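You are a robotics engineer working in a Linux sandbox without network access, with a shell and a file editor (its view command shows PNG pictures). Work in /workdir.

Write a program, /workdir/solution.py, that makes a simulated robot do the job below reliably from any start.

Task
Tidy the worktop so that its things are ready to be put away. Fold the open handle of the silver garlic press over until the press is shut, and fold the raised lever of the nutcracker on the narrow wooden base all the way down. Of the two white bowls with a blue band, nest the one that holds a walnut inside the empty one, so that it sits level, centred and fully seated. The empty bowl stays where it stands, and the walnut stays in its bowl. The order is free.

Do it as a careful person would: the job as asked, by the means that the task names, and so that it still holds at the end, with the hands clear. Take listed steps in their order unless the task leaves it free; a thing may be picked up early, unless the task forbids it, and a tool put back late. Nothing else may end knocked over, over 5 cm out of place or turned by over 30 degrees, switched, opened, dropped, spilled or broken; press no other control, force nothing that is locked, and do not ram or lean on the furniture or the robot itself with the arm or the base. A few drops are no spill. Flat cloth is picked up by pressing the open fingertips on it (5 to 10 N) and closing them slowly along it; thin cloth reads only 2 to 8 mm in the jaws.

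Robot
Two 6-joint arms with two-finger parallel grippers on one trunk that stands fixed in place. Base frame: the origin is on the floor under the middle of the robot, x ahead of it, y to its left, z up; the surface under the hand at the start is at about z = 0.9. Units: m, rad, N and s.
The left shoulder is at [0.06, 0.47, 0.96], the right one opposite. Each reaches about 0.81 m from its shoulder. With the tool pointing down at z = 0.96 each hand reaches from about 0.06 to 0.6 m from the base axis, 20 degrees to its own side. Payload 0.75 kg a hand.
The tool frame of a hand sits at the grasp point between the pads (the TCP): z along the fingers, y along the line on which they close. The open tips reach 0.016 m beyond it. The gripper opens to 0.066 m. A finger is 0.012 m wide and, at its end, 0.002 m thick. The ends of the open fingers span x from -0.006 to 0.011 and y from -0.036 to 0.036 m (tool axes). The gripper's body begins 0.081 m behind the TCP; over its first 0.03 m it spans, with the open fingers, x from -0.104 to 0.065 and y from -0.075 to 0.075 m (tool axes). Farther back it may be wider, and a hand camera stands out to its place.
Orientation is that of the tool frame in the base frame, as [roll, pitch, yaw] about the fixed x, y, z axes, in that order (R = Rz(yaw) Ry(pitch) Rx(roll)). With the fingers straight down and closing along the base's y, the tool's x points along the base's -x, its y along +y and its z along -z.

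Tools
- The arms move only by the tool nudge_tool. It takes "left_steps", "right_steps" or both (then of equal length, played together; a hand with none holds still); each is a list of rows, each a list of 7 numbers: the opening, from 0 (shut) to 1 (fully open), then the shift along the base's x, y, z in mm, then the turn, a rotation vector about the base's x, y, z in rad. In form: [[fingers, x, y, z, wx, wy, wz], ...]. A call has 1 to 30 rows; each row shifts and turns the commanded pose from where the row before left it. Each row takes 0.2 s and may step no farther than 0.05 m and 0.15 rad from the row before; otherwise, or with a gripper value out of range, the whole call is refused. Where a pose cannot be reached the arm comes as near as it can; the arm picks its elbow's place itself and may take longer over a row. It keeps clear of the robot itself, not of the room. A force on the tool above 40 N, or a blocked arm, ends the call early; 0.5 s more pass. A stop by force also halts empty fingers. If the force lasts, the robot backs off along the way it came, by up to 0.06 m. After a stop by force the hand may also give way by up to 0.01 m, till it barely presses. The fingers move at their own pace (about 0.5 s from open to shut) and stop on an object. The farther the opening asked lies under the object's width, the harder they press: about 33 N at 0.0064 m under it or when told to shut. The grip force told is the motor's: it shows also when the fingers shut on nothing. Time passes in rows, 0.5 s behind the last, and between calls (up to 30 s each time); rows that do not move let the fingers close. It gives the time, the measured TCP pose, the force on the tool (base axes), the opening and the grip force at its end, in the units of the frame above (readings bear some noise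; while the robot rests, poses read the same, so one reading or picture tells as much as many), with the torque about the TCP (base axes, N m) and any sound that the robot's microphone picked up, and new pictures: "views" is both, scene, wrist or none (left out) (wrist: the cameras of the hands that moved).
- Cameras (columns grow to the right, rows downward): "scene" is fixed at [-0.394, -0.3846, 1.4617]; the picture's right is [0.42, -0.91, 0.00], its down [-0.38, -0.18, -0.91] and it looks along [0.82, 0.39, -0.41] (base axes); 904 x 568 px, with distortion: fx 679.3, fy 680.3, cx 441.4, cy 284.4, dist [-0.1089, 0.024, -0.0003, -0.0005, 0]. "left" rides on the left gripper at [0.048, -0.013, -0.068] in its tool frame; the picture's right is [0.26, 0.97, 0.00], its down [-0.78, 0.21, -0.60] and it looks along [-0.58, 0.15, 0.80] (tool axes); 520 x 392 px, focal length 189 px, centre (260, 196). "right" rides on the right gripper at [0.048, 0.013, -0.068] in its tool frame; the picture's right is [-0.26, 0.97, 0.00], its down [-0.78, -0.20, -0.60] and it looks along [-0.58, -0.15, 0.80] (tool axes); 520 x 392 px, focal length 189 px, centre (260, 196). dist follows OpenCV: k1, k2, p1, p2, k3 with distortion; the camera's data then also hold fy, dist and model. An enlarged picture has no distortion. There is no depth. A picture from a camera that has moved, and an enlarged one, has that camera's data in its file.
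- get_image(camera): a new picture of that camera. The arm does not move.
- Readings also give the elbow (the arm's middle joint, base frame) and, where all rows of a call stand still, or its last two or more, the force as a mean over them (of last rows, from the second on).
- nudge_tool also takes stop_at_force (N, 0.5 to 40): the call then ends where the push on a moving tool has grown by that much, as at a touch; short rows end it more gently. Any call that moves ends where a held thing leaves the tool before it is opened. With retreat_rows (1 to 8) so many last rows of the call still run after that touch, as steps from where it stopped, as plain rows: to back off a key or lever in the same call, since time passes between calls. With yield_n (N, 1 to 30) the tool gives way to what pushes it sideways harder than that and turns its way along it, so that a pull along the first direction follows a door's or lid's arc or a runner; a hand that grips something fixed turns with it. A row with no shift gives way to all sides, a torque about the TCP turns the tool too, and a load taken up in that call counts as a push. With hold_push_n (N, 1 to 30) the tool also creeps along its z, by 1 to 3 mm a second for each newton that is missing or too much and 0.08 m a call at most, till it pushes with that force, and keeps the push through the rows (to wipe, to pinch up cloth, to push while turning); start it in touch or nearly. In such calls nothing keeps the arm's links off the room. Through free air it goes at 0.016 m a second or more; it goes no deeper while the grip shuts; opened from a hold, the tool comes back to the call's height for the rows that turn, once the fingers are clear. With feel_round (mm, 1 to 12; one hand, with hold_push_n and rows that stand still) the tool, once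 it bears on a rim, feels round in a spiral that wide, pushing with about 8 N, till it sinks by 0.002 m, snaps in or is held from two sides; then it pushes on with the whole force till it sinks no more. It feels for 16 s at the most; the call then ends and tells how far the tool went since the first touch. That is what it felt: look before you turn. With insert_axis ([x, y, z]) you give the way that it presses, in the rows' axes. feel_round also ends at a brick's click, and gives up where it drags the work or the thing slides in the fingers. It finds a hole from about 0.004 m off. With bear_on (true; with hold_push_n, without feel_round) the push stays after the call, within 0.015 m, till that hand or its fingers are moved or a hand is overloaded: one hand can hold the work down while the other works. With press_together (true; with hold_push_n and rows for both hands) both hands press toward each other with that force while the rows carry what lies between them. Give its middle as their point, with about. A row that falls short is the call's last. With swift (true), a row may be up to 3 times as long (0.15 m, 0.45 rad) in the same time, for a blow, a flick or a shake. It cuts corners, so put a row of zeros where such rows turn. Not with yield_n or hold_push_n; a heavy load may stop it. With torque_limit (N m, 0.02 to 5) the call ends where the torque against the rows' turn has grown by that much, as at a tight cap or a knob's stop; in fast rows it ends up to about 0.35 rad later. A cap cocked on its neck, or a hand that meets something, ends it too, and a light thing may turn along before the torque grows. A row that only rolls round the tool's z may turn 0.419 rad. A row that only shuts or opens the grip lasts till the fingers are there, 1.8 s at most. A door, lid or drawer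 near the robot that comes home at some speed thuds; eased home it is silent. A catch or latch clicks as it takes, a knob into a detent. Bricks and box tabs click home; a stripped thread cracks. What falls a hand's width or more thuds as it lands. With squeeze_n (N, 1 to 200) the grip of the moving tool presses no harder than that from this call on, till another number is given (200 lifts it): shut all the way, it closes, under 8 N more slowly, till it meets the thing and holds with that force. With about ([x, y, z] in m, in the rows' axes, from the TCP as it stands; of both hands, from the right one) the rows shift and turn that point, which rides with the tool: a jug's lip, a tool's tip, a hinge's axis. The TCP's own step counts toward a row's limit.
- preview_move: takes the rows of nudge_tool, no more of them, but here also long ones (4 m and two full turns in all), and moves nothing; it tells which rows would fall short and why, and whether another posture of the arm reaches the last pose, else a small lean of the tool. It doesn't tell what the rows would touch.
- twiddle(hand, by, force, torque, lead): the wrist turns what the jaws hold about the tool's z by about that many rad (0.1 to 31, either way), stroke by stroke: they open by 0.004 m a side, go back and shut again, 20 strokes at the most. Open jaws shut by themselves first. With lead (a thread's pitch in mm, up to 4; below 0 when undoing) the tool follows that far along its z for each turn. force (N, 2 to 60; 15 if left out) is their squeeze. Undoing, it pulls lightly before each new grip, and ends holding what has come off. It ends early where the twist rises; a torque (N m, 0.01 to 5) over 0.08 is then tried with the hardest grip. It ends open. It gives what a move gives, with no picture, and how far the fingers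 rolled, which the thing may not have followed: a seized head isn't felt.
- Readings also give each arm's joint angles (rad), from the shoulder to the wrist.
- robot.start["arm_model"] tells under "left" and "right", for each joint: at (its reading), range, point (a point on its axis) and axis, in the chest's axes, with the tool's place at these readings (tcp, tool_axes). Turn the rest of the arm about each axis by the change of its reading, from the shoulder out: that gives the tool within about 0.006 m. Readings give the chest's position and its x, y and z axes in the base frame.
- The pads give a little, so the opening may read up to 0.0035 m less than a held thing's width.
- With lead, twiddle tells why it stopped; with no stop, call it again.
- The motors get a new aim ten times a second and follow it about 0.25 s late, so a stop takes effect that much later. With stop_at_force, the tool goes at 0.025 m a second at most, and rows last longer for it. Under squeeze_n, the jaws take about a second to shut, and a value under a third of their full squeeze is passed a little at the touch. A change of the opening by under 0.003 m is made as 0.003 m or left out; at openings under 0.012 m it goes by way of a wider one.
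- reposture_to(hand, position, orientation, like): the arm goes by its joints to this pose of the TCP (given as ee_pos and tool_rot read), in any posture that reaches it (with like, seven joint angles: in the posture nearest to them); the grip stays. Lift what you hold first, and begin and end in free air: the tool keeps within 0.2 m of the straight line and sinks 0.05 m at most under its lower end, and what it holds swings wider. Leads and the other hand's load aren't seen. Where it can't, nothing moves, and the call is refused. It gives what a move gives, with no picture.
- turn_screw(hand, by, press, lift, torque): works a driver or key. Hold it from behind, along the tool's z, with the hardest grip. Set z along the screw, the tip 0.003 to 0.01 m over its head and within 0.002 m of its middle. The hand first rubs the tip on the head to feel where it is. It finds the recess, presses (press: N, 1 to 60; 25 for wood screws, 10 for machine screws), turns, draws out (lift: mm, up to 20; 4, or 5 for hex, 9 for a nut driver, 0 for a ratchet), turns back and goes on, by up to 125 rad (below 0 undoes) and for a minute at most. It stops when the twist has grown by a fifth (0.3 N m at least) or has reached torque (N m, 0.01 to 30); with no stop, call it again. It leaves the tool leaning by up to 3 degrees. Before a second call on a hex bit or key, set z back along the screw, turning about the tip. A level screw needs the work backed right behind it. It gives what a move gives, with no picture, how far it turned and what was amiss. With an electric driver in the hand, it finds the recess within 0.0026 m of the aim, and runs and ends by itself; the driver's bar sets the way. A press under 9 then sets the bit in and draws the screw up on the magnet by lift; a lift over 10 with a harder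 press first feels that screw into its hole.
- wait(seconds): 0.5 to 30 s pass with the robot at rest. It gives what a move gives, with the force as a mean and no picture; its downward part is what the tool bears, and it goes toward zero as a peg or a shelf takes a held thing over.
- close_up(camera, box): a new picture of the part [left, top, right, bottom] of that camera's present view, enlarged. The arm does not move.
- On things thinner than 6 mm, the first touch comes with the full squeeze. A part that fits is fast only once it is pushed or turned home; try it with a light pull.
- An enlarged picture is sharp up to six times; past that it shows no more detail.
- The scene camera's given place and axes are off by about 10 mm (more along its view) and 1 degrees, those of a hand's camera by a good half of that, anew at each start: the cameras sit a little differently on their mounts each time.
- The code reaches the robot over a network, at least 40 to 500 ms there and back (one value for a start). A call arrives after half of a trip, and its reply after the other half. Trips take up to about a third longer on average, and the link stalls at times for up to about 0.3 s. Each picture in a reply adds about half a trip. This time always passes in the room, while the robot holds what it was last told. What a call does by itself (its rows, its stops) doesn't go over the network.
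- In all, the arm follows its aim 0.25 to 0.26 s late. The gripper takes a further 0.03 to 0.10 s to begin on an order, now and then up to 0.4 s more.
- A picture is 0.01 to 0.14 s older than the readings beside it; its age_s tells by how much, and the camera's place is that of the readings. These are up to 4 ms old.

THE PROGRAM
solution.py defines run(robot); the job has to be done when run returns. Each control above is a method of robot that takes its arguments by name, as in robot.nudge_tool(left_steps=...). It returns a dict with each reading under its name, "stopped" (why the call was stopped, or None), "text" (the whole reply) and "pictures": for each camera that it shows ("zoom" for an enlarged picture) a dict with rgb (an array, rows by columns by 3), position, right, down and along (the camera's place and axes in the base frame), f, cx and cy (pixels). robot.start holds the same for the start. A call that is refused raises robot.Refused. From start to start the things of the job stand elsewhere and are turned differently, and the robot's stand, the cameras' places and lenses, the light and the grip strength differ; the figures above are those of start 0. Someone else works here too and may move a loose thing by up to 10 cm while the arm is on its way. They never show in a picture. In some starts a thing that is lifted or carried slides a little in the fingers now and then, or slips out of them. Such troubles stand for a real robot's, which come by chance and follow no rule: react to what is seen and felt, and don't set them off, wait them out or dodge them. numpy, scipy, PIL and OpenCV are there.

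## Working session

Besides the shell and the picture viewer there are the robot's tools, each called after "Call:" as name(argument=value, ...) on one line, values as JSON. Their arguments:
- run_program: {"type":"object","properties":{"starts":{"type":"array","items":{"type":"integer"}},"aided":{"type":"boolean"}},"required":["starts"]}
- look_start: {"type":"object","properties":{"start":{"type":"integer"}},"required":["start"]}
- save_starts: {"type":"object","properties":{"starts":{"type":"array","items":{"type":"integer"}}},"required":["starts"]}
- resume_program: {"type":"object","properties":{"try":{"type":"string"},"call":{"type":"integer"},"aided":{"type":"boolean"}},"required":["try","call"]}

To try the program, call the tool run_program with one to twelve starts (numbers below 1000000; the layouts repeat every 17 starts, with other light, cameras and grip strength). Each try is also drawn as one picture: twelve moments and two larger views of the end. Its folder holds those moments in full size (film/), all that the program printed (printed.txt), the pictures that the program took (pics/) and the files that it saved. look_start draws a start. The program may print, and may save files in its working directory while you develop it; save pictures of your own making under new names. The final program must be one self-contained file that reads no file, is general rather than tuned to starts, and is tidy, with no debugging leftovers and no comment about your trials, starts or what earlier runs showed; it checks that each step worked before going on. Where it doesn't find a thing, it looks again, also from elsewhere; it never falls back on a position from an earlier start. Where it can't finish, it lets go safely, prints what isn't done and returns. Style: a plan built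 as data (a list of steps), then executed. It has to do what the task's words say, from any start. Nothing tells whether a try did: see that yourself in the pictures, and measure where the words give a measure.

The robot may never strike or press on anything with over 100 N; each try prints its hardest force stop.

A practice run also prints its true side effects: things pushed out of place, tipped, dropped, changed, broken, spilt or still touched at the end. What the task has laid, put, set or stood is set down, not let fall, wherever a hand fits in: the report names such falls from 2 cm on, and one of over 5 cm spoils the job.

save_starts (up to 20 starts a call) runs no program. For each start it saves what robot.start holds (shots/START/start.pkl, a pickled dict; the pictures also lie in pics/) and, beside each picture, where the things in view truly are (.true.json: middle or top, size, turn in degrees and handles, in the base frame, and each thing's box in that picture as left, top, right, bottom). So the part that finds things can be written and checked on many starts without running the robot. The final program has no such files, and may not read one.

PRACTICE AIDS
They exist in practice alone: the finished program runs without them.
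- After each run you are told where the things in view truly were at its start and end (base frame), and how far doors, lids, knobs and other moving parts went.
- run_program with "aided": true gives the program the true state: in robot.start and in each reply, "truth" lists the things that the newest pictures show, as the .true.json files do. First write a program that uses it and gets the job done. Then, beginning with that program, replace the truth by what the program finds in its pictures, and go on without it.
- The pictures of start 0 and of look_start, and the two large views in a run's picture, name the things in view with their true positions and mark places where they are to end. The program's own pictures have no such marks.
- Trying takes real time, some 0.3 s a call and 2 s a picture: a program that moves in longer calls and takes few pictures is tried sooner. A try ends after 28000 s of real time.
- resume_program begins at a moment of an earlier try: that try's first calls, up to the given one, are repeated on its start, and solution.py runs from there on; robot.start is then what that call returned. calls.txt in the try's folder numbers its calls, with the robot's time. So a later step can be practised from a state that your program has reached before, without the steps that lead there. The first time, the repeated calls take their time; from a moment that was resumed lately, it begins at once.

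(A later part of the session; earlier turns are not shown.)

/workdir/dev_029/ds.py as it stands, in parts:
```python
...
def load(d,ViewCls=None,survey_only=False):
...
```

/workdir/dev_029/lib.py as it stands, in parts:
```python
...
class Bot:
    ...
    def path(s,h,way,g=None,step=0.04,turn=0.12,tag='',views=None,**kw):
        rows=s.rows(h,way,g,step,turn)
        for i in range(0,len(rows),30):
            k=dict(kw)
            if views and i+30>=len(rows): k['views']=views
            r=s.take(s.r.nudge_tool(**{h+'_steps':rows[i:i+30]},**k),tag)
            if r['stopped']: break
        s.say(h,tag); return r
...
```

View /tmp/s216.png

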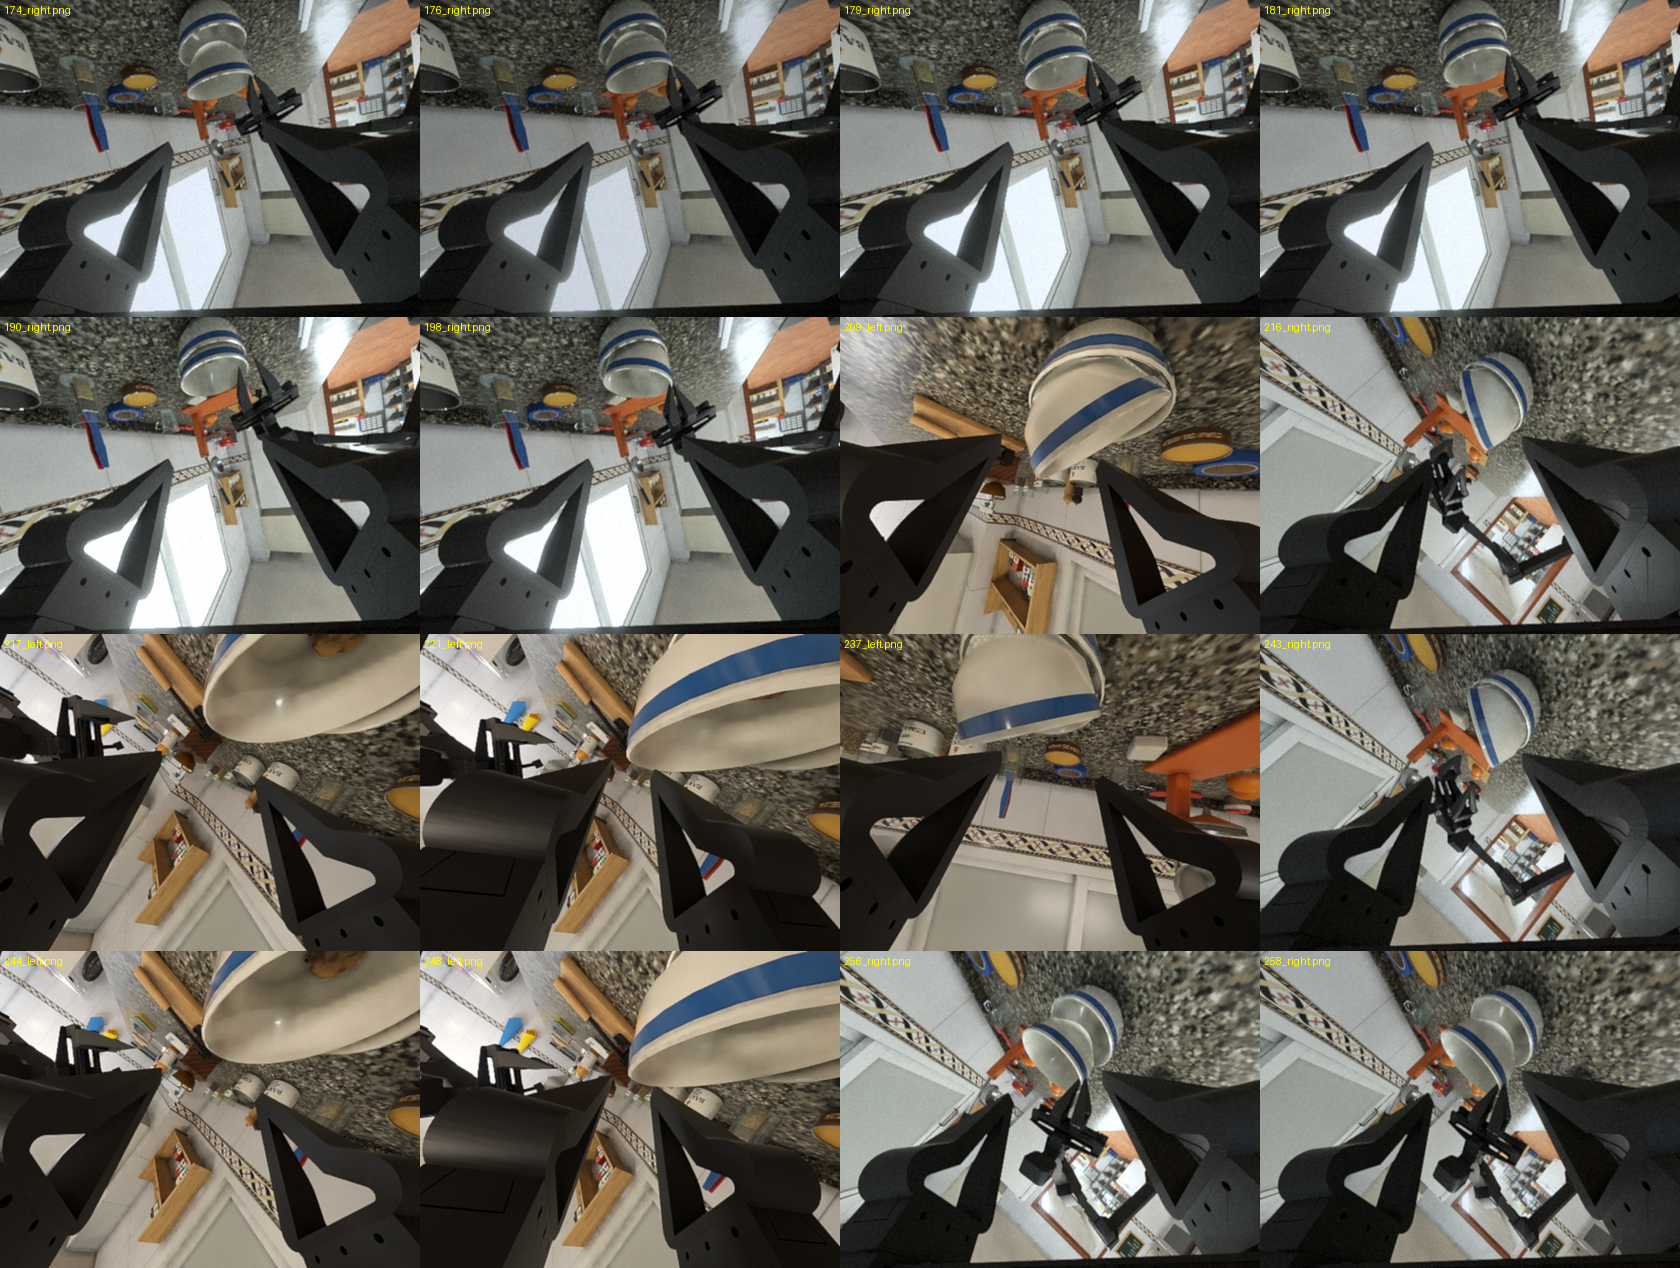

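Call:
run_program(starts=[3001,4517,7263,10444,25810,39127,58336,104729,333331,777773])

```text
start 3001: the program ran to its end; ended at 382 s after 216 calls; force stops 0; side effects: none; picture: runs/033_start3001/film.png
truly, at the start (base frame, m): garlic press handle middle [0.372, 0.134, 0.966], turned to 150.0 degrees (shut 0.0, open 150.0); nutcracker lever middle [0.59, -0.17, 1.105], turned to -79.9 degrees (shut -80.0, open 7.0); bowl middle [0.309, -0.105, 0.935], turned -90.0 degrees; coffee mill crank middle [0.61, -0.402, 1.103], turned to 0.0 degrees (shut 0.0, open 360.0); garlic press middle [0.372, 0.279, 0.914], turned -90.0 degrees; sponge middle [0.43, -0.73, 0.916]; kitchen scale tare button middle [0.564, -0.645, 0.919], slid to -0.0 (shut 0.0, open 0.002); coffee mill middle [0.68, -0.39, 0.99], turned -80.0 degrees; coffee mill drawer middle [0.67, -0.392, 0.929], slid to 0.0 (shut 0.0, open 0.075); lever nutcracker middle [0.512, -0.17, 0.936], turned -90.0 degrees; kitchen scale middle [0.65, -0.59, 0.909], turned -90.0 degrees
truly, at the end (base frame, m): garlic press handle middle [0.373, 0.266, 0.931], turned to -0.0 degrees (shut 0.0, open 150.0); nutcracker lever middle [0.471, -0.17, 0.945], turned to 7.0 degrees (shut -80.0, open 7.0); bowl middle [0.646, 0.063, 0.954], turned -99.0 degrees; coffee mill crank middle [0.61, -0.402, 1.103], turned to 0.0 degrees (shut 0.0, open 360.0); garlic press middle [0.374, 0.279, 0.914], turned -91.0 degrees; sponge middle [0.43, -0.73, 0.916]; kitchen scale tare button middle [0.564, -0.645, 0.919], slid to -0.0 (shut 0.0, open 0.002); coffee mill middle [0.68, -0.39, 0.99], turned -80.0 degrees; coffee mill drawer middle [0.67, -0.392, 0.929], slid to 0.0 (shut 0.0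, open 0.075); lever nutcracker middle [0.512, -0.17, 0.936], turned -90.0 degrees; kitchen scale middle [0.65, -0.59, 0.909], turned -90.0 degrees
truly, parts that move: garlic press handle turns from 0 (shut) to 150 (open) degrees: 150 at the start, -0 to 150 on the way, -0 at the end; nutcracker lever turns from -80 (shut) to 7 (open) degrees: -79.9 at the start, -79.9 to 7 on the way, 7 at the end; coffee mill crank turns from 0 (shut) to 360 (open) degrees: 0 at the start, 0 to 0 on the way, 0 at the end; kitchen scale tare button slides from 0 (shut) to 2 (open) mm: -0 at the start, -0 to -0 on the way, -0 at the end; coffee mill drawer slides from 0 (shut) to 75 (open) mm: 0 at the start, 0 to 0 on the way, 0 at the end; top linen drawer slides from 0 (shut) to 400 (open) mm: 0 at the start, 0 to 0 on the way, 0 at the end; pepper mill top turns from 0 (shut) to 360 (open) degrees: -0 at the start, -0 to -0 on the way, -0 at the end

start 4517: the program ran to its end; ended at 357 s after 198 calls; force stops 0; side effects: none; picture: runs/033_start4517/film.png
truly, at the start (base frame, m): garlic press handle middle [0.39, 0.086, 0.966], turned to 150.0 degrees (shut 0.0, open 150.0); nutcracker lever middle [0.608, -0.218, 1.105], turned to -79.9 degrees (shut -80.0, open 7.0); bowl middle [0.327, -0.153, 0.935], turned -90.0 degrees; coffee mill crank middle [0.61, -0.402, 1.103], turned to 0.0 degrees (shut 0.0, open 360.0); garlic press middle [0.39, 0.231, 0.914], turned -90.0 degrees; sponge middle [0.43, -0.73, 0.916]; walnut middle [0.326, -0.164, 0.918], turned -91.0 degrees; kitchen scale tare button middle [0.564, -0.645, 0.919], slid to -0.0 (shut 0.0, open 0.002); lever nutcracker middle [0.53, -0.218, 0.936], turned -90.0 degrees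; coffee mill middle [0.68, -0.39, 0.99], turned -80.0 degrees; coffee mill drawer middle [0.67, -0.392, 0.929], slid to 0.0 (shut 0.0, open 0.075); orange half middle [0.615, 0.674, 0.931], turned -50.0 degrees; kitchen scale middle [0.65, -0.59, 0.909], turned -90.0 degrees
truly, at the end (base frame, m): garlic press handle middle [0.388, 0.217, 0.931], turned to -0.0 degrees (shut 0.0, open 150.0); nutcracker lever middle [0.489, -0.218, 0.945], turned to 7.0 degrees (shut -80.0, open 7.0); bowl middle [0.573, 0.137, 0.954], turned -76.0 degrees; coffee mill crank middle [0.61, -0.402, 1.103], turned to 0.0 degrees (shut 0.0, open 360.0); garlic press middle [0.387, 0.231, 0.914], turned -87.0 degrees; sponge middle [0.43, -0.73, 0.916]; kitchen scale tare button middle [0.564, -0.645, 0.919], slid to -0.0 (shut 0.0, open 0.002); lever nutcracker middle [0.53, -0.218, 0.936], turned -90.0 degrees; coffee mill middle [0.68, -0.39, 0.99], turned -80.0 degrees; coffee mill drawer middle [0.67, -0.392, 0.929], slid to 0.0 (shut 0.0, open 0.075); kitchen scale middle [0.65, -0.59, 0.909], turned -90.0 degrees
truly, parts that move: garlic press handle turns from 0 (shut) to 150 (open) degrees: 150 at the start, -0 to 150 on the way, -0 at the end; nutcracker lever turns from -80 (shut) to 7 (open) degrees: -79.9 at the start, -79.9 to 7 on the way, 7 at the end; coffee mill crank turns from 0 (shut) to 360 (open) degrees: 0 at the start, 0 to 0 on the way, 0 at the end; kitchen scale tare button slides from 0 (shut) to 2 (open) mm: -0 at the start, -0 to -0 on the way, -0 at the end; coffee mill drawer slides from 0 (shut) to 75 (open) mm: 0 at the start, 0 to 0 on the way, 0 at the end; top linen drawer slides from 0 (shut) to 400 (open) mm: 0 at the start, 0 to 0 on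 the way, 0 at the end; pepper mill top turns from 0 (shut) to 360 (open) degrees: -0 at the start, -0 to -0 on the way, -0 at the end; salt mill top turns from 0 (shut) to 360 (open) degrees: -0 at the start, -0 to -0 on the way, -0 at the end

start 7263: the program ran to its end; ended at 373 s after 222 calls; force stops 0; side effects: none; picture: runs/033_start7263/film.png
truly, at the start (base frame, m): garlic press handle middle [0.44, 0.027, 0.966], turned to 150.0 degrees (shut 0.0, open 150.0); nutcracker lever middle [0.658, -0.277, 1.105], turned to -79.9 degrees (shut -80.0, open 7.0); bowl middle [0.377, -0.212, 0.935], turned -90.0 degrees; walnut middle [0.376, -0.223, 0.918], turned -91.0 degrees; coffee mill crank middle [0.66, -0.452, 1.103], turned to 0.0 degrees (shut 0.0, open 360.0); lever nutcracker middle [0.58, -0.277, 0.936], turned -90.0 degrees; garlic press middle [0.44, 0.172, 0.914], turned -90.0 degrees; sponge middle [0.48, -0.78, 0.916]
truly, at the end (base frame, m): garlic press handle middle [0.44, 0.159, 0.931], turned to -0.0 degrees (shut 0.0, open 150.0); nutcracker lever middle [0.539, -0.277, 0.945], turned to 7.0 degrees (shut -80.0, open 7.0); bowl middle [0.636, -0.104, 0.954], turned -81.0 degrees; coffee mill crank middle [0.66, -0.452, 1.103], turned to 0.0 degrees (shut 0.0, open 360.0); lever nutcracker middle [0.58, -0.277, 0.936], turned -90.0 degrees; garlic press middle [0.439, 0.172, 0.914], turned -89.0 degrees; sponge middle [0.48, -0.78, 0.916]; kitchen scale tare button middle [0.614, -0.695, 0.919], slid to -0.0 (shut 0.0, open 0.002)
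truly, parts that move: garlic press handle turns from 0 (shut) to 150 (open) degrees: 150 at the start, -0 to 150 on the way, -0 at the end; nutcracker lever turns from -80 (shut) to 7 (open) degrees: -79.9 at the start, -79.9 to 7 on the way, 7 at the end; coffee mill crank turns from 0 (shut) to 360 (open) degrees: 0 at the start, 0 to 0 on the way, 0 at the end; top linen drawer slides from 0 (shut) to 400 (open) mm: 0 at the start, 0 to 0 on the way, 0 at the end; coffee mill drawer slides from 0 (shut) to 75 (open) mm: 0 at the start, 0 to 0 on the way, 0 at the end; kitchen scale tare button slides from 0 (shut) to 2 (open) mm: -0 at the start, -0 to -0 on the way, -0 at the end; washing-up liquid bottle flip cap turns from 0 (shut) to 140 (open) degrees: -0 at the start, -0 to -0 on the way, -0 at the end; pepper mill top turns from 0 (shut) to 360 (open) degrees: -0 at the start, -0 to -0 on the way, -0 at the end

start 10444: the program ran to its end; ended at 401 s after 194 calls; force stops 0; side effects: none; picture: runs/033_start10444/film.png
truly, at the start (base frame, m): garlic press handle middle [0.44, 0.155, 0.966], turned to 150.0 degrees (shut 0.0, open 150.0); nutcracker lever middle [0.658, -0.149, 1.105], turned to -79.9 degrees (shut -80.0, open 7.0); bowl middle [0.377, -0.084, 0.935], turned -90.0 degrees; garlic press middle [0.44, 0.3, 0.914], turned -90.0 degrees; sponge middle [0.48, -0.68, 0.916]; coffee mill crank middle [0.66, -0.352, 1.103], turned to 0.0 degrees (shut 0.0, open 360.0); kitchen scale tare button middle [0.614, -0.595, 0.919], slid to -0.0 (shut 0.0, open 0.002)
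truly, at the end (base frame, m): garlic press handle middle [0.442, 0.287, 0.931], turned to -0.0 degrees (shut 0.0, open 150.0); nutcracker lever middle [0.539, -0.149, 0.945], turned to 7.0 degrees (shut -80.0, open 7.0); bowl middle [0.6, 0.134, 0.954], turned -101.0 degrees; garlic press middle [0.442, 0.3, 0.914], turned -92.0 degrees; sponge middle [0.48, -0.68, 0.916]; coffee mill crank middle [0.66, -0.352, 1.103], turned to 0.0 degrees (shut 0.0, open 360.0); kitchen scale tare button middle [0.614, -0.595, 0.919], slid to -0.0 (shut 0.0, open 0.002)
truly, parts that move: garlic press handle turns from 0 (shut) to 150 (open) degrees: 150 at the start, -0 to 150 on the way, -0 at the end; nutcracker lever turns from -80 (shut) to 7 (open) degrees: -79.9 at the start, -79.9 to 7 on the way, 7 at the end; coffee mill crank turns from 0 (shut) to 360 (open) degrees: 0 at the start, 0 to 0 on the way, 0 at the end; kitchen scale tare button slides from 0 (shut) to 2 (open) mm: -0 at the start, -0 to -0 on the way, -0 at the end; top linen drawer slides from 0 (shut) to 400 (open) mm: 0 at the start, 0 to 0 on the way, 0 at the end; coffee mill drawer slides from 0 (shut) to 75 (open) mm: 0 at the start, 0 to 0 on the way, 0 at the end; pepper mill top turns from 0 (shut) to 360 (open) degrees: -0 at the start, -0 to -0 on the way, -0 at the end; salt mill top turns from 0 (shut) to 360 (open) degrees: -0 at the start, -0 to -0 on the way, -0 at the end

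start 25810: the program ran to its end; ended at 331 s after 167 calls; force stops 0; side effects: none; picture: runs/033_start25810/film.png
truly, at the start (base frame, m): garlic press handle middle [0.44, 0.027, 0.966], turned to 150.0 degrees (shut 0.0, open 150.0); nutcracker lever middle [0.658, -0.277, 1.105], turned to -79.9 degrees (shut -80.0, open 7.0); bowl middle [0.377, -0.212, 0.935], turned -90.0 degrees; walnut middle [0.376, -0.223, 0.918], turned -91.0 degrees; coffee mill crank middle [0.66, -0.452, 1.103], turned to 0.0 degrees (shut 0.0, open 360.0); lever nutcracker middle [0.58, -0.277, 0.936], turned -90.0 degrees; garlic press middle [0.44, 0.172, 0.914], turned -90.0 degrees; sponge middle [0.48, -0.78, 0.916]
truly, at the end (base frame, m): garlic press handle middle [0.439, 0.158, 0.931], turned to -0.0 degrees (shut 0.0, open 150.0); nutcracker lever middle [0.539, -0.277, 0.945], turned to 7.0 degrees (shut -80.0, open 7.0); bowl middle [0.636, -0.101, 0.953], turned -83.0 degrees; coffee mill crank middle [0.66, -0.452, 1.103], turned to 0.0 degrees (shut 0.0, open 360.0); garlic press middle [0.439, 0.172, 0.914], turned -88.0 degrees; lever nutcracker middle [0.58, -0.277, 0.936], turned -90.0 degrees; sponge middle [0.48, -0.78, 0.916]
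truly, parts that move: garlic press handle turns from 0 (shut) to 150 (open) degrees: 150 at the start, -0 to 150 on the way, -0 at the end; nutcracker lever turns from -80 (shut) to 7 (open) degrees: -79.9 at the start, -79.9 to 7 on the way, 7 at the end; coffee mill crank turns from 0 (shut) to 360 (open) degrees: 0 at the start, 0 to 0 on the way, 0 at the end; top linen drawer slides from 0 (shut) to 400 (open) mm: 0 at the start, 0 to 0 on the way, 0 at the end; coffee mill drawer slides from 0 (shut) to 75 (open) mm: 0 at the start, 0 to 0 on the way, 0 at the end; pepper mill top turns from 0 (shut) to 360 (open) degrees: -0 at the start, -0 to -0 on the way, -0 at the end

start 39127: the program ran to its end; ended at 364 s after 165 calls; force stops 0; side effects: none; picture: runs/033_start39127/film.png
truly, at the start (base frame, m): garlic press handle middle [0.49, -0.006, 0.966], turned to 150.0 degrees (shut 0.0, open 150.0); nutcracker lever middle [0.708, -0.31, 1.105], turned to -79.9 degrees (shut -80.0, open 7.0); bowl middle [0.427, -0.245, 0.935], turned -90.0 degrees; walnut middle [0.426, -0.256, 0.918], turned -91.0 degrees; coffee mill crank middle [0.71, -0.502, 1.103], turned to 0.0 degrees (shut 0.0, open 360.0); lever nutcracker middle [0.63, -0.31, 0.936], turned -90.0 degrees
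truly, at the end (base frame, m): garlic press handle middle [0.489, 0.125, 0.931], turned to -0.0 degrees (shut 0.0, open 150.0); nutcracker lever middle [0.589, -0.31, 0.945], turned to 7.0 degrees (shut -80.0, open 7.0); bowl middle [0.573, -0.053, 0.954], turned -90.0 degrees; coffee mill crank middle [0.71, -0.502, 1.103], turned to 0.0 degrees (shut 0.0, open 360.0); lever nutcracker middle [0.63, -0.31, 0.936], turned -90.0 degrees
truly, parts that move: garlic press handle turns from 0 (shut) to 150 (open) degrees: 150 at the start, -0 to 150 on the way, -0 at the end; nutcracker lever turns from -80 (shut) to 7 (open) degrees: -79.9 at the start, -79.9 to 7 on the way, 7 at the end; coffee mill crank turns from 0 (shut) to 360 (open) degrees: 0 at the start, 0 to 0 on the way, 0 at the end; top linen drawer slides from 0 (shut) to 400 (open) mm: 0 at the start, 0 to 0 on the way, 0 at the end; coffee mill drawer slides from 0 (shut) to 75 (open) mm: 0 at the start, 0 to 0 on the way, 0 at the end; kitchen scale tare button slides from 0 (shut) to 2 (open) mm: -0 at the start, -0 to -0 on the way, -0 at the end; pepper mill top turns from 0 (shut) to 360 (open) degrees: -0 at the start, -0 to -0 on the way, -0 at the end; salt mill top turns from 0 (shut) to 360 (open) degrees: -0 at the start, -0 to -0 on the way, -0 at the end

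start 58336: the program ran to its end; ended at 391 s after 216 calls; force stops 0; side effects: none; picture: runs/033_start58336/film.png
truly, at the start (base frame, m): garlic press handle middle [0.372, 0.134, 0.966], turned to 150.0 degrees (shut 0.0, open 150.0); nutcracker lever middle [0.59, -0.17, 1.105], turned to -79.9 degrees (shut -80.0, open 7.0); bowl middle [0.309, -0.105, 0.935], turned -90.0 degrees; coffee mill crank middle [0.61, -0.402, 1.103], turned to 0.0 degrees (shut 0.0, open 360.0); garlic press middle [0.372, 0.279, 0.914], turned -90.0 degrees; sponge middle [0.43, -0.73, 0.916]; kitchen scale tare button middle [0.564, -0.645, 0.919], slid to -0.0 (shut 0.0, open 0.002); coffee mill middle [0.68, -0.39, 0.99], turned -80.0 degrees; coffee mill drawer middle [0.67, -0.392, 0.929], slid to 0.0 (shut 0.0, open 0.075); lever nutcracker middle [0.512, -0.17, 0.936], turned -90.0 degrees; kitchen scale middle [0.65, -0.59, 0.909], turned -90.0 degrees
truly, at the end (base frame, m): garlic press handle middle [0.373, 0.265, 0.931], turned to -0.0 degrees (shut 0.0, open 150.0); nutcracker lever middle [0.471, -0.17, 0.945], turned to 7.0 degrees (shut -80.0, open 7.0); bowl middle [0.651, 0.066, 0.953], turned -100.0 degrees; coffee mill crank middle [0.61, -0.402, 1.103], turned to 0.0 degrees (shut 0.0, open 360.0); garlic press middle [0.373, 0.279, 0.914], turned -91.0 degrees; sponge middle [0.43, -0.73, 0.916]; kitchen scale tare button middle [0.564, -0.645, 0.919], slid to -0.0 (shut 0.0, open 0.002); coffee mill middle [0.68, -0.39, 0.99], turned -80.0 degrees; coffee mill drawer middle [0.67, -0.392, 0.929], slid to 0.0 (shut 0.0, open 0.075); kitchen scale middle [0.65, -0.59, 0.909], turned -90.0 degrees; lever nutcracker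 middle [0.512, -0.17, 0.936], turned -90.0 degrees
truly, parts that move: garlic press handle turns from 0 (shut) to 150 (open) degrees: 150 at the start, -0 to 150 on the way, -0 at the end; nutcracker lever turns from -80 (shut) to 7 (open) degrees: -79.9 at the start, -79.9 to 7 on the way, 7 at the end; coffee mill crank turns from 0 (shut) to 360 (open) degrees: 0 at the start, 0 to 0 on the way, 0 at the end; kitchen scale tare button slides from 0 (shut) to 2 (open) mm: -0 at the start, -0 to -0 on the way, -0 at the end; coffee mill drawer slides from 0 (shut) to 75 (open) mm: 0 at the start, 0 to 0 on the way, 0 at the end; top linen drawer slides from 0 (shut) to 400 (open) mm: 0 at the start, 0 to 0 on the way, 0 at the end; pepper mill top turns from 0 (shut) to 360 (open) degrees: -0 at the start, -0 to -0 on the way, -0 at the end

start 104729: the program ran to its end; ended at 359 s after 204 calls; force stops 0; side effects: none; picture: runs/033_start104729/film.png
truly, at the start (base frame, m): garlic press handle middle [0.372, 0.134, 0.966], turned to 150.0 degrees (shut 0.0, open 150.0); nutcracker lever middle [0.59, -0.17, 1.105], turned to -79.9 degrees (shut -80.0, open 7.0); bowl middle [0.309, -0.105, 0.935], turned -90.0 degrees; coffee mill crank middle [0.61, -0.402, 1.103], turned to 0.0 degrees (shut 0.0, open 360.0); garlic press middle [0.372, 0.279, 0.914], turned -90.0 degrees; sponge middle [0.43, -0.73, 0.916]; kitchen scale tare button middle [0.564, -0.645, 0.919], slid to -0.0 (shut 0.0, open 0.002); coffee mill middle [0.68, -0.39, 0.99], turned -80.0 degrees; coffee mill drawer middle [0.67, -0.392, 0.929], slid to 0.0 (shut 0.0, open 0.075); lever nutcracker middle [0.512, -0.17, 0.936], turned -90.0 degrees; kitchen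 scale middle [0.65, -0.59, 0.909], turned -90.0 degrees
truly, at the end (base frame, m): garlic press handle middle [0.374, 0.265, 0.931], turned to -0.0 degrees (shut 0.0, open 150.0); nutcracker lever middle [0.471, -0.17, 0.945], turned to 7.0 degrees (shut -80.0, open 7.0); bowl middle [0.647, 0.066, 0.953], turned -102.0 degrees; coffee mill crank middle [0.61, -0.402, 1.103], turned to 0.0 degrees (shut 0.0, open 360.0); garlic press middle [0.375, 0.279, 0.914], turned -92.0 degrees; sponge middle [0.43, -0.73, 0.916]; kitchen scale tare button middle [0.564, -0.645, 0.919], slid to -0.0 (shut 0.0, open 0.002); coffee mill middle [0.68, -0.39, 0.99], turned -80.0 degrees; coffee mill drawer middle [0.67, -0.392, 0.929], slid to 0.0 (shut 0.0, open 0.075); lever nutcracker middle [0.512, -0.17, 0.936], turned -90.0 degrees; kitchen scale middle [0.65, -0.59, 0.909], turned -90.0 degrees
truly, parts that move: garlic press handle turns from 0 (shut) to 150 (open) degrees: 150 at the start, -0 to 150 on the way, -0 at the end; nutcracker lever turns from -80 (shut) to 7 (open) degrees: -79.9 at the start, -79.9 to 7 on the way, 7 at the end; coffee mill crank turns from 0 (shut) to 360 (open) degrees: 0 at the start, 0 to 0 on the way, 0 at the end; kitchen scale tare button slides from 0 (shut) to 2 (open) mm: -0 at the start, -0 to -0 on the way, -0 at the end; coffee mill drawer slides from 0 (shut) to 75 (open) mm: 0 at the start, 0 to 0 on the way, 0 at the end

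start 333331: the program ran to its end; ended at 541 s after 316 calls; force stops 0; side effects: bowl was pushed out of place; picture: runs/033_start333331/film.png
truly, at the start (base frame, m): garlic press handle middle [0.39, 0.086, 0.966], turned to 150.0 degrees (shut 0.0, open 150.0); nutcracker lever middle [0.608, -0.218, 1.105], turned to -79.9 degrees (shut -80.0, open 7.0); bowl middle [0.327, -0.153, 0.935], turned -90.0 degrees; coffee mill crank middle [0.61, -0.402, 1.103], turned to 0.0 degrees (shut 0.0, open 360.0); garlic press middle [0.39, 0.231, 0.914], turned -90.0 degrees; sponge middle [0.43, -0.73, 0.916]; walnut middle [0.326, -0.164, 0.918], turned -91.0 degrees; kitchen scale tare button middle [0.564, -0.645, 0.919], slid to -0.0 (shut 0.0, open 0.002); lever nutcracker middle [0.53, -0.218, 0.936], turned -90.0 degrees; coffee mill middle [0.68, -0.39, 0.99], turned -80.0 degrees; coffee mill drawer middle [0.67, -0.392, 0.929], slid to 0.0 (shut 0.0, open 0.075); orange half middle [0.615, 0.674, 0.931], turned -50.0 degrees; kitchen scale middle [0.65, -0.59, 0.909], turned -90.0 degrees
truly, at the end (base frame, m): garlic press handle middle [0.391, 0.217, 0.931], turned to -0.0 degrees (shut 0.0, open 150.0); nutcracker lever middle [0.489, -0.218, 0.945], turned to 7.0 degrees (shut -80.0, open 7.0); bowl middle [0.573, 0.112, 0.953], turned -36.0 degrees; coffee mill crank middle [0.61, -0.402, 1.103], turned to 0.0 degrees (shut 0.0, open 360.0); sponge middle [0.43, -0.73, 0.916]; kitchen scale tare button middle [0.564, -0.645, 0.919], slid to -0.0 (shut 0.0, open 0.002); garlic press middle [0.391, 0.231, 0.914], turned -91.0 degrees; lever nutcracker middle [0.53, -0.218, 0.936], turned -90.0 degrees; coffee mill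 middle [0.68, -0.39, 0.99], turned -80.0 degrees; kitchen scale middle [0.65, -0.59, 0.909], turned -90.0 degrees; orange half middle [0.615, 0.674, 0.931], turned -50.0 degrees; coffee mill drawer middle [0.67, -0.392, 0.929], slid to 0.0 (shut 0.0, open 0.075)
truly, parts that move: garlic press handle turns from 0 (shut) to 150 (open) degrees: 150 at the start, -0 to 150 on the way, -0 at the end; nutcracker lever turns from -80 (shut) to 7 (open) degrees: -79.9 at the start, -79.9 to 7 on the way, 7 at the end; coffee mill crank turns from 0 (shut) to 360 (open) degrees: 0 at the start, 0 to 0 on the way, 0 at the end; kitchen scale tare button slides from 0 (shut) to 2 (open) mm: -0 at the start, -0 to -0 on the way, -0 at the end; coffee mill drawer slides from 0 (shut) to 75 (open) mm: 0 at the start, 0 to 0 on the way, 0 at the end; top linen drawer slides from 0 (shut) to 400 (open) mm: 0 at the start, 0 to 0 on the way, 0 at the end; pepper mill top turns from 0 (shut) to 360 (open) degrees: -0 at the start, -0 to -0 on the way, -0 at the end; salt mill top turns from 0 (shut) to 360 (open) degrees: -0 at the start, -0 to -0 on the way, -0 at the end
Setback in nesting the bowls: stopped in row 8 (left hand): the held thing left the tool; the commanded pose is now the measured one
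Setback in nesting the bowls: the bowl with the walnut is not where it was

start 777773: the program ran to its end; ended at 366 s after 188 calls; force stops 0; side effects: none; picture: runs/033_start777773/film.png
truly, at the start (base frame, m): garlic press handle middle [0.44, 0.155, 0.966], turned to 150.0 degrees (shut 0.0, open 150.0); nutcracker lever middle [0.658, -0.149, 1.105], turned to -79.9 degrees (shut -80.0, open 7.0); bowl middle [0.377, -0.084, 0.935], turned -90.0 degrees; garlic press middle [0.44, 0.3, 0.914], turned -90.0 degrees; sponge middle [0.48, -0.68, 0.916]; coffee mill crank middle [0.66, -0.352, 1.103], turned to 0.0 degrees (shut 0.0, open 360.0); kitchen scale tare button middle [0.614, -0.595, 0.919], slid to -0.0 (shut 0.0, open 0.002)
truly, at the end (base frame, m): garlic press handle middle [0.44, 0.286, 0.931], turned to -0.0 degrees (shut 0.0, open 150.0); nutcracker lever middle [0.539, -0.149, 0.945], turned to 7.0 degrees (shut -80.0, open 7.0); bowl middle [0.599, 0.138, 0.953], turned -101.0 degrees; garlic press middle [0.44, 0.3, 0.914], turned -90.0 degrees; sponge middle [0.48, -0.68, 0.916]; coffee mill crank middle [0.66, -0.352, 1.103], turned to 0.0 degrees (shut 0.0, open 360.0); kitchen scale tare button middle [0.614, -0.595, 0.919], slid to -0.0 (shut 0.0, open 0.002)
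truly, parts that move: garlic press handle turns from 0 (shut) to 150 (open) degrees: 150 at the start, -0 to 150 on the way, -0 at the end; nutcracker lever turns from -80 (shut) to 7 (open) degrees: -79.9 at the start, -79.9 to 7 on the way, 7 at the end; coffee mill crank turns from 0 (shut) to 360 (open) degrees: 0 at the start, 0 to 0 on the way, 0 at the end; kitchen scale tare button slides from 0 (shut) to 2 (open) mm: -0 at the start, -0 to -0 on the way, -0 at the end; top linen drawer slides from 0 (shut) to 400 (open) mm: 0 at the start, 0 to 0 on the way, 0 at the end; coffee mill drawer slides from 0 (shut) to 75 (open) mm: 0 at the start, 0 to 0 on the way, 0 at the end; pepper mill top turns from 0 (shut) to 360 (open) degrees: -0 at the start, -0 to -0 on the way, -0 at the end; salt mill top turns from 0 (shut) to 360 (open) degrees: -0 at the start, -0 to -0 on the way, -0 at the end
```

```bash
cd /workdir; cat runs/033_start333331/printed.txt; ls runs/033_start333331/pics/*.png | sed 's/.*\///' | tr '\n' ' '; python3 - <<'E'
import glob
from PIL import Image, ImageDraw
ps=sorted(glob.glob('runs/033_start333331/pics/*.png'))
ps=[p for p in ps if int(p.split('/')[-1][:3])>150]
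print(len(ps))
W,H=300,226
n=min(len(ps),30)
m=Image.new('RGB',(W*6,H*((n+5)//6)))
for i,p in enumerate(ps[:n]):
    im=Image.open(p).convert('RGB').resize((W,H),Image.LANCZOS)
    ImageDraw.Draw(im).text((4,4),p.split('/')[-1],fill=(255,255,0))
    m.paste(im,(i%6*W,i//6*H))
m.save('/tmp/s333.png')
E
```

```text
Setback in nesting the bowls: stopped in row 8 (left hand): the held thing left the tool; the commanded pose is now the measured one
Setback in nesting the bowls: the bowl with the walnut is not where it was
000_left.png 000_right.png 000_scene.png 001_left.png 003_left.png 006_left.png 008_left.png 011_left.png 013_left.png 016_right.png 018_right.png 021_right.png 023_right.png 026_right.png 028_right.png 032_right.png 036_right.png 044_right.png 079_right.png 083_left.png 087_left.png 094_left.png 141_left.png 145_right.png 154_right.png 155_left.png 160_left.png 167_right.png 170_right.png 180_left.png 182_left.png 184_left.png 187_left.png 189_left.png 191_left.png 193_left.png 195_left.png 197_left.png 200_right.png 202_right.png 204_right.png 206_right.png 208_right.png 210_right.png 214_left.png 218_right.png 219_left.png 224_left.png 231_right.png 233_right.png 235_right.png 238_right.png 240_right.png 242_right.png 251_right.png 258_right.png 260_right.png 263_right.png 273_right.png 282_right.png 284_right.png 286_right.png 300_right.png 307_right.png 309_right.png 312_right.png 321_right.png 328_right.png 330_right.png 332_right.png 345_right.png 353_left.png 48
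```

View /workdir/runs/033_start333331/film.png

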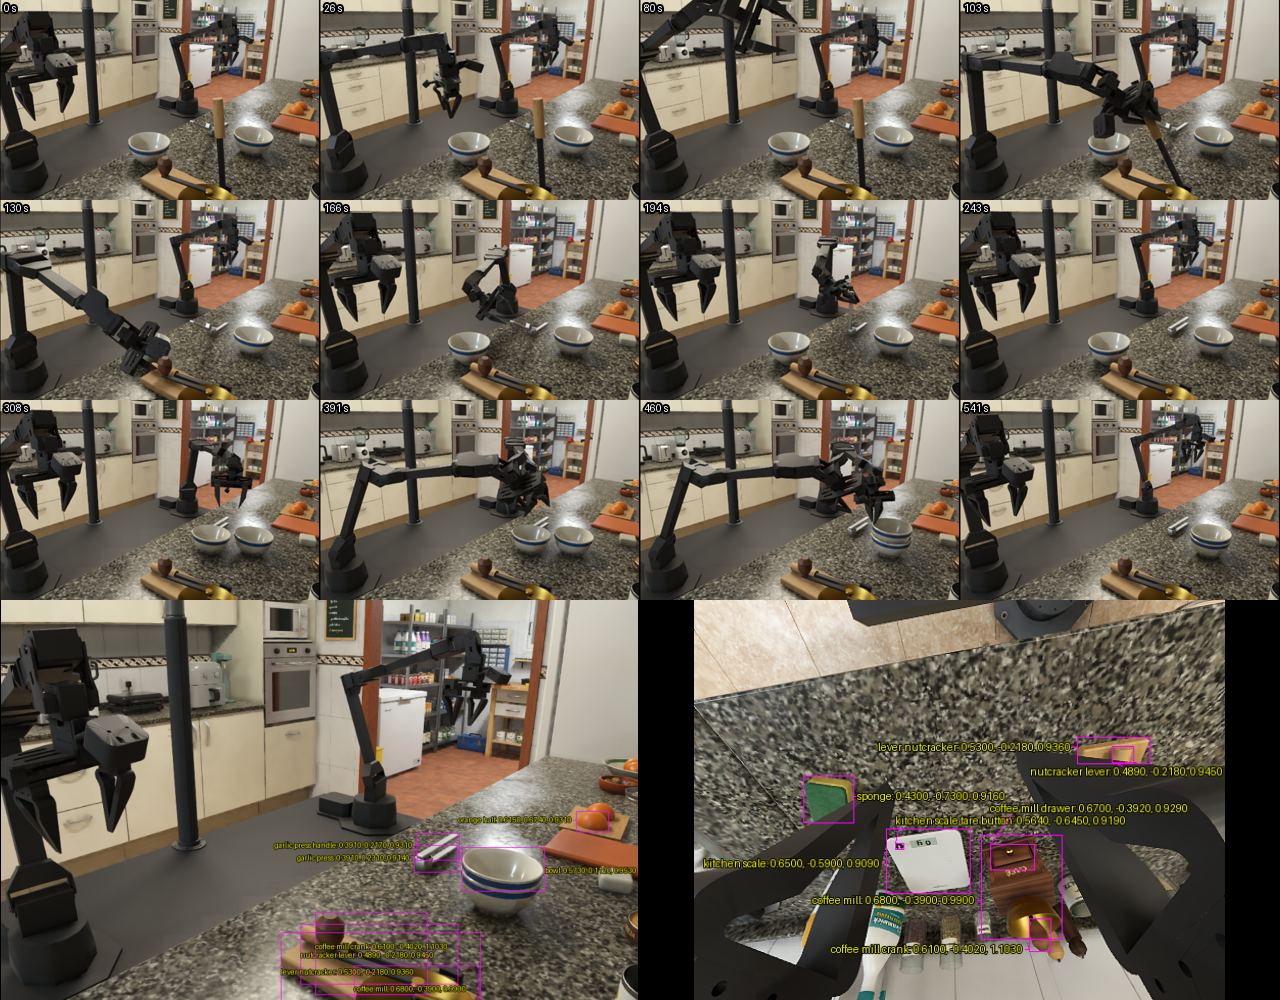

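View /tmp/s333.png

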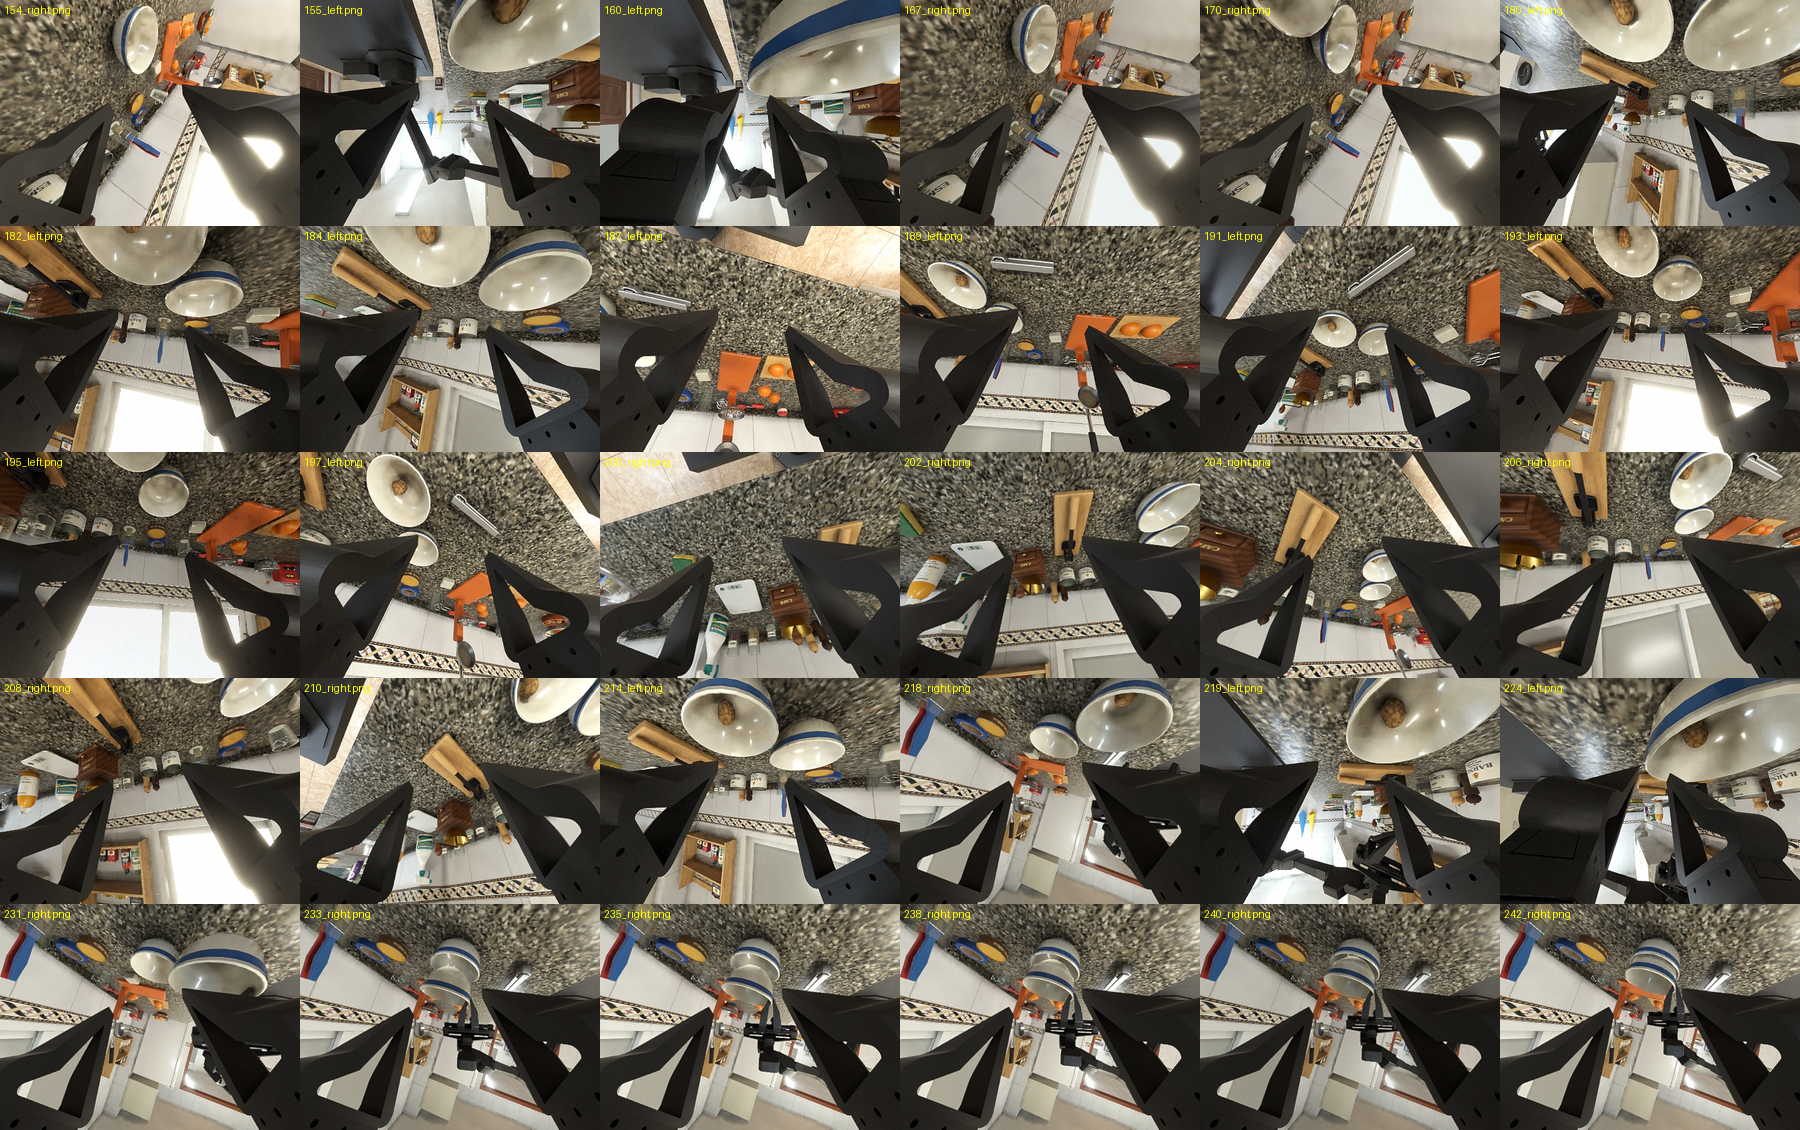

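```bash
cd /workdir && cat dev/driver.py; cat dev/sum.py | head -40; python3 - <<'E'
import pickle,sys
sys.path.insert(0,'dev')
import p4_job
d=pickle.load(open('runs/023_start154/dump.pkl','rb'))
print(len(d))
for e in d[-3:]:
    print(e[0],e[1],[t for t in e[-1] if 'bowl' in t['name']] if e[-1] else None)
r=pickle.load(open('runs/023_start154/rec.pkl','rb'))
print(type(r),len(r)); x=r[-5]; print(type(x), [type(v) for v in x] if isinstance(x,(tuple,list)) else list(x))
E
```

```text
import sys; sys.path.insert(0,'/workdir/dev')
import p4_job, traceback, pickle, time
from p4_job import *
np.set_printoptions(precision=3,suppress=True,linewidth=170)
LOG=open('log.txt','w'); NOW=[0,0]
LOGGER[0]=lambda *a: print(f'[{NOW[0]:.0f}s #{NOW[1]}]',*a,file=LOG,flush=True)
REC=[]
class Spy:
    def __init__(s,r): s.r=r; s.start=r.start; s.Refused=r.Refused
    def __getattr__(s,n):
        f=getattr(s.r,n)
        def g(**k):
            NOW[1]+=1
            r=f(**k); NOW[0]=r.get('time_s',NOW[0])
            if 'truth' in r:
                T=r['truth']; TRUTH[0]=T if isinstance(T,list) else T['things']
            if r.get('stopped'): log('STOPPED',r['stopped'])
            if n=='nudge_tool': REC.append((NOW[1],k,{a:b for a,b in r.items() if a not in('pictures','truth')}))
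            return r
        return g
def run(robot):
    t=time.process_time()
    try: p4_job.run(Spy(robot))
    finally:
        log('cpu',time.process_time()-t)
        for d in DUMP:
            for k in ('materials','grey','open_area'): d[2].__dict__.pop(k,None)
        pickle.dump(DUMP,open('dump.pkl','wb')); pickle.dump(REC,open('rec.pkl','wb'))
import sys,pickle,re,glob; sys.path.insert(0,'/workdir/dev')
from p4_job import *
for d in sorted(sum((glob.glob(f'/workdir/runs/{a}*') for a in sys.argv[1:]),[])):
    L=open(d+'/log.txt').read()
    f=lambda p:re.findall(p,L)
    low=[]
    for e in pickle.load(open(d+'/dump.pkl','rb')):
        if e[-1]:
            b=sorted([t for t in e[-1] if t['name']=='bowl' and 'centre' in t],key=lambda t:t['centre'][2])
            if len(b)==2 and b[1]['centre'][2]>.95: low.append(b[0]['centre'])
    est=np.array([[float(v) for v in m.split()] for m in f(r'(?:   empty|stack) \[([^\]]*)\]')])
    mv=np.linalg.norm((np.array(low[-1])-low[0]) if low else (est[-1]-est[0])[:2])*1000 if len(est) else -1
    print(d[-8:],'ang',[round(float(a)) for a in f(r'angle \D*?(-?[\d.]+)')],'conf',' '.join(a[1:]+'/'+b for a,b in f(r'confirm .* share (\S+) moved (\S+)')),'w',f(r'width 0.00?(\d+)'),'rise',f(r'rise (\S+)'),'moved %.0f'%mv,'nut',f(r'walnut \[.*\] (\S{1,4})')[-1:],'stops',len(f('STOPPED')),'setbacks',len(f('SETBACK')))
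23
watch bowl with the walnut [{'name': 'bowl', 'centre': [0.663, -0.138, 0.974], 'size': [0.14, 0.14, 0.071], 'yaw': -91.0, 'tilt': 1, 'foot_top_z': [0.937, 1.011]}, {'name': 'bowl', 'centre': [0.664, -0.14, 0.935], 'size': [0.14, 0.14, 0.071], 'yaw': -2.0, 'tilt': 0, 'foot_top_z': [0.9, 0.971]}]
watch bowl with the walnut [{'name': 'bowl', 'centre': [0.664, -0.14, 0.953], 'size': [0.14, 0.14, 0.071], 'yaw': -92.0, 'tilt': 0, 'foot_top_z': [0.917, 0.988]}, {'name': 'bowl', 'centre': [0.664, -0.14, 0.935], 'size': [0.14, 0.14, 0.071], 'yaw': -2.0, 'tilt': 0, 'foot_top_z': [0.9, 0.971]}]
look bowl with the walnut [{'name': 'bowl', 'centre': [0.664, -0.14, 0.953], 'size': [0.14, 0.14, 0.071], 'yaw': -92.0, 'tilt': 0, 'foot_top_z': [0.917, 0.988]}, {'name': 'bowl', 'centre': [0.664, -0.14, 0.935], 'size': [0.14, 0.14, 0.071], 'yaw': -2.0, 'tilt': 0, 'foot_top_z': [0.9, 0.971]}]
<class 'list'> 152
<class 'tuple'> [<class 'int'>, <class 'dict'>, <class 'dict'>]
```

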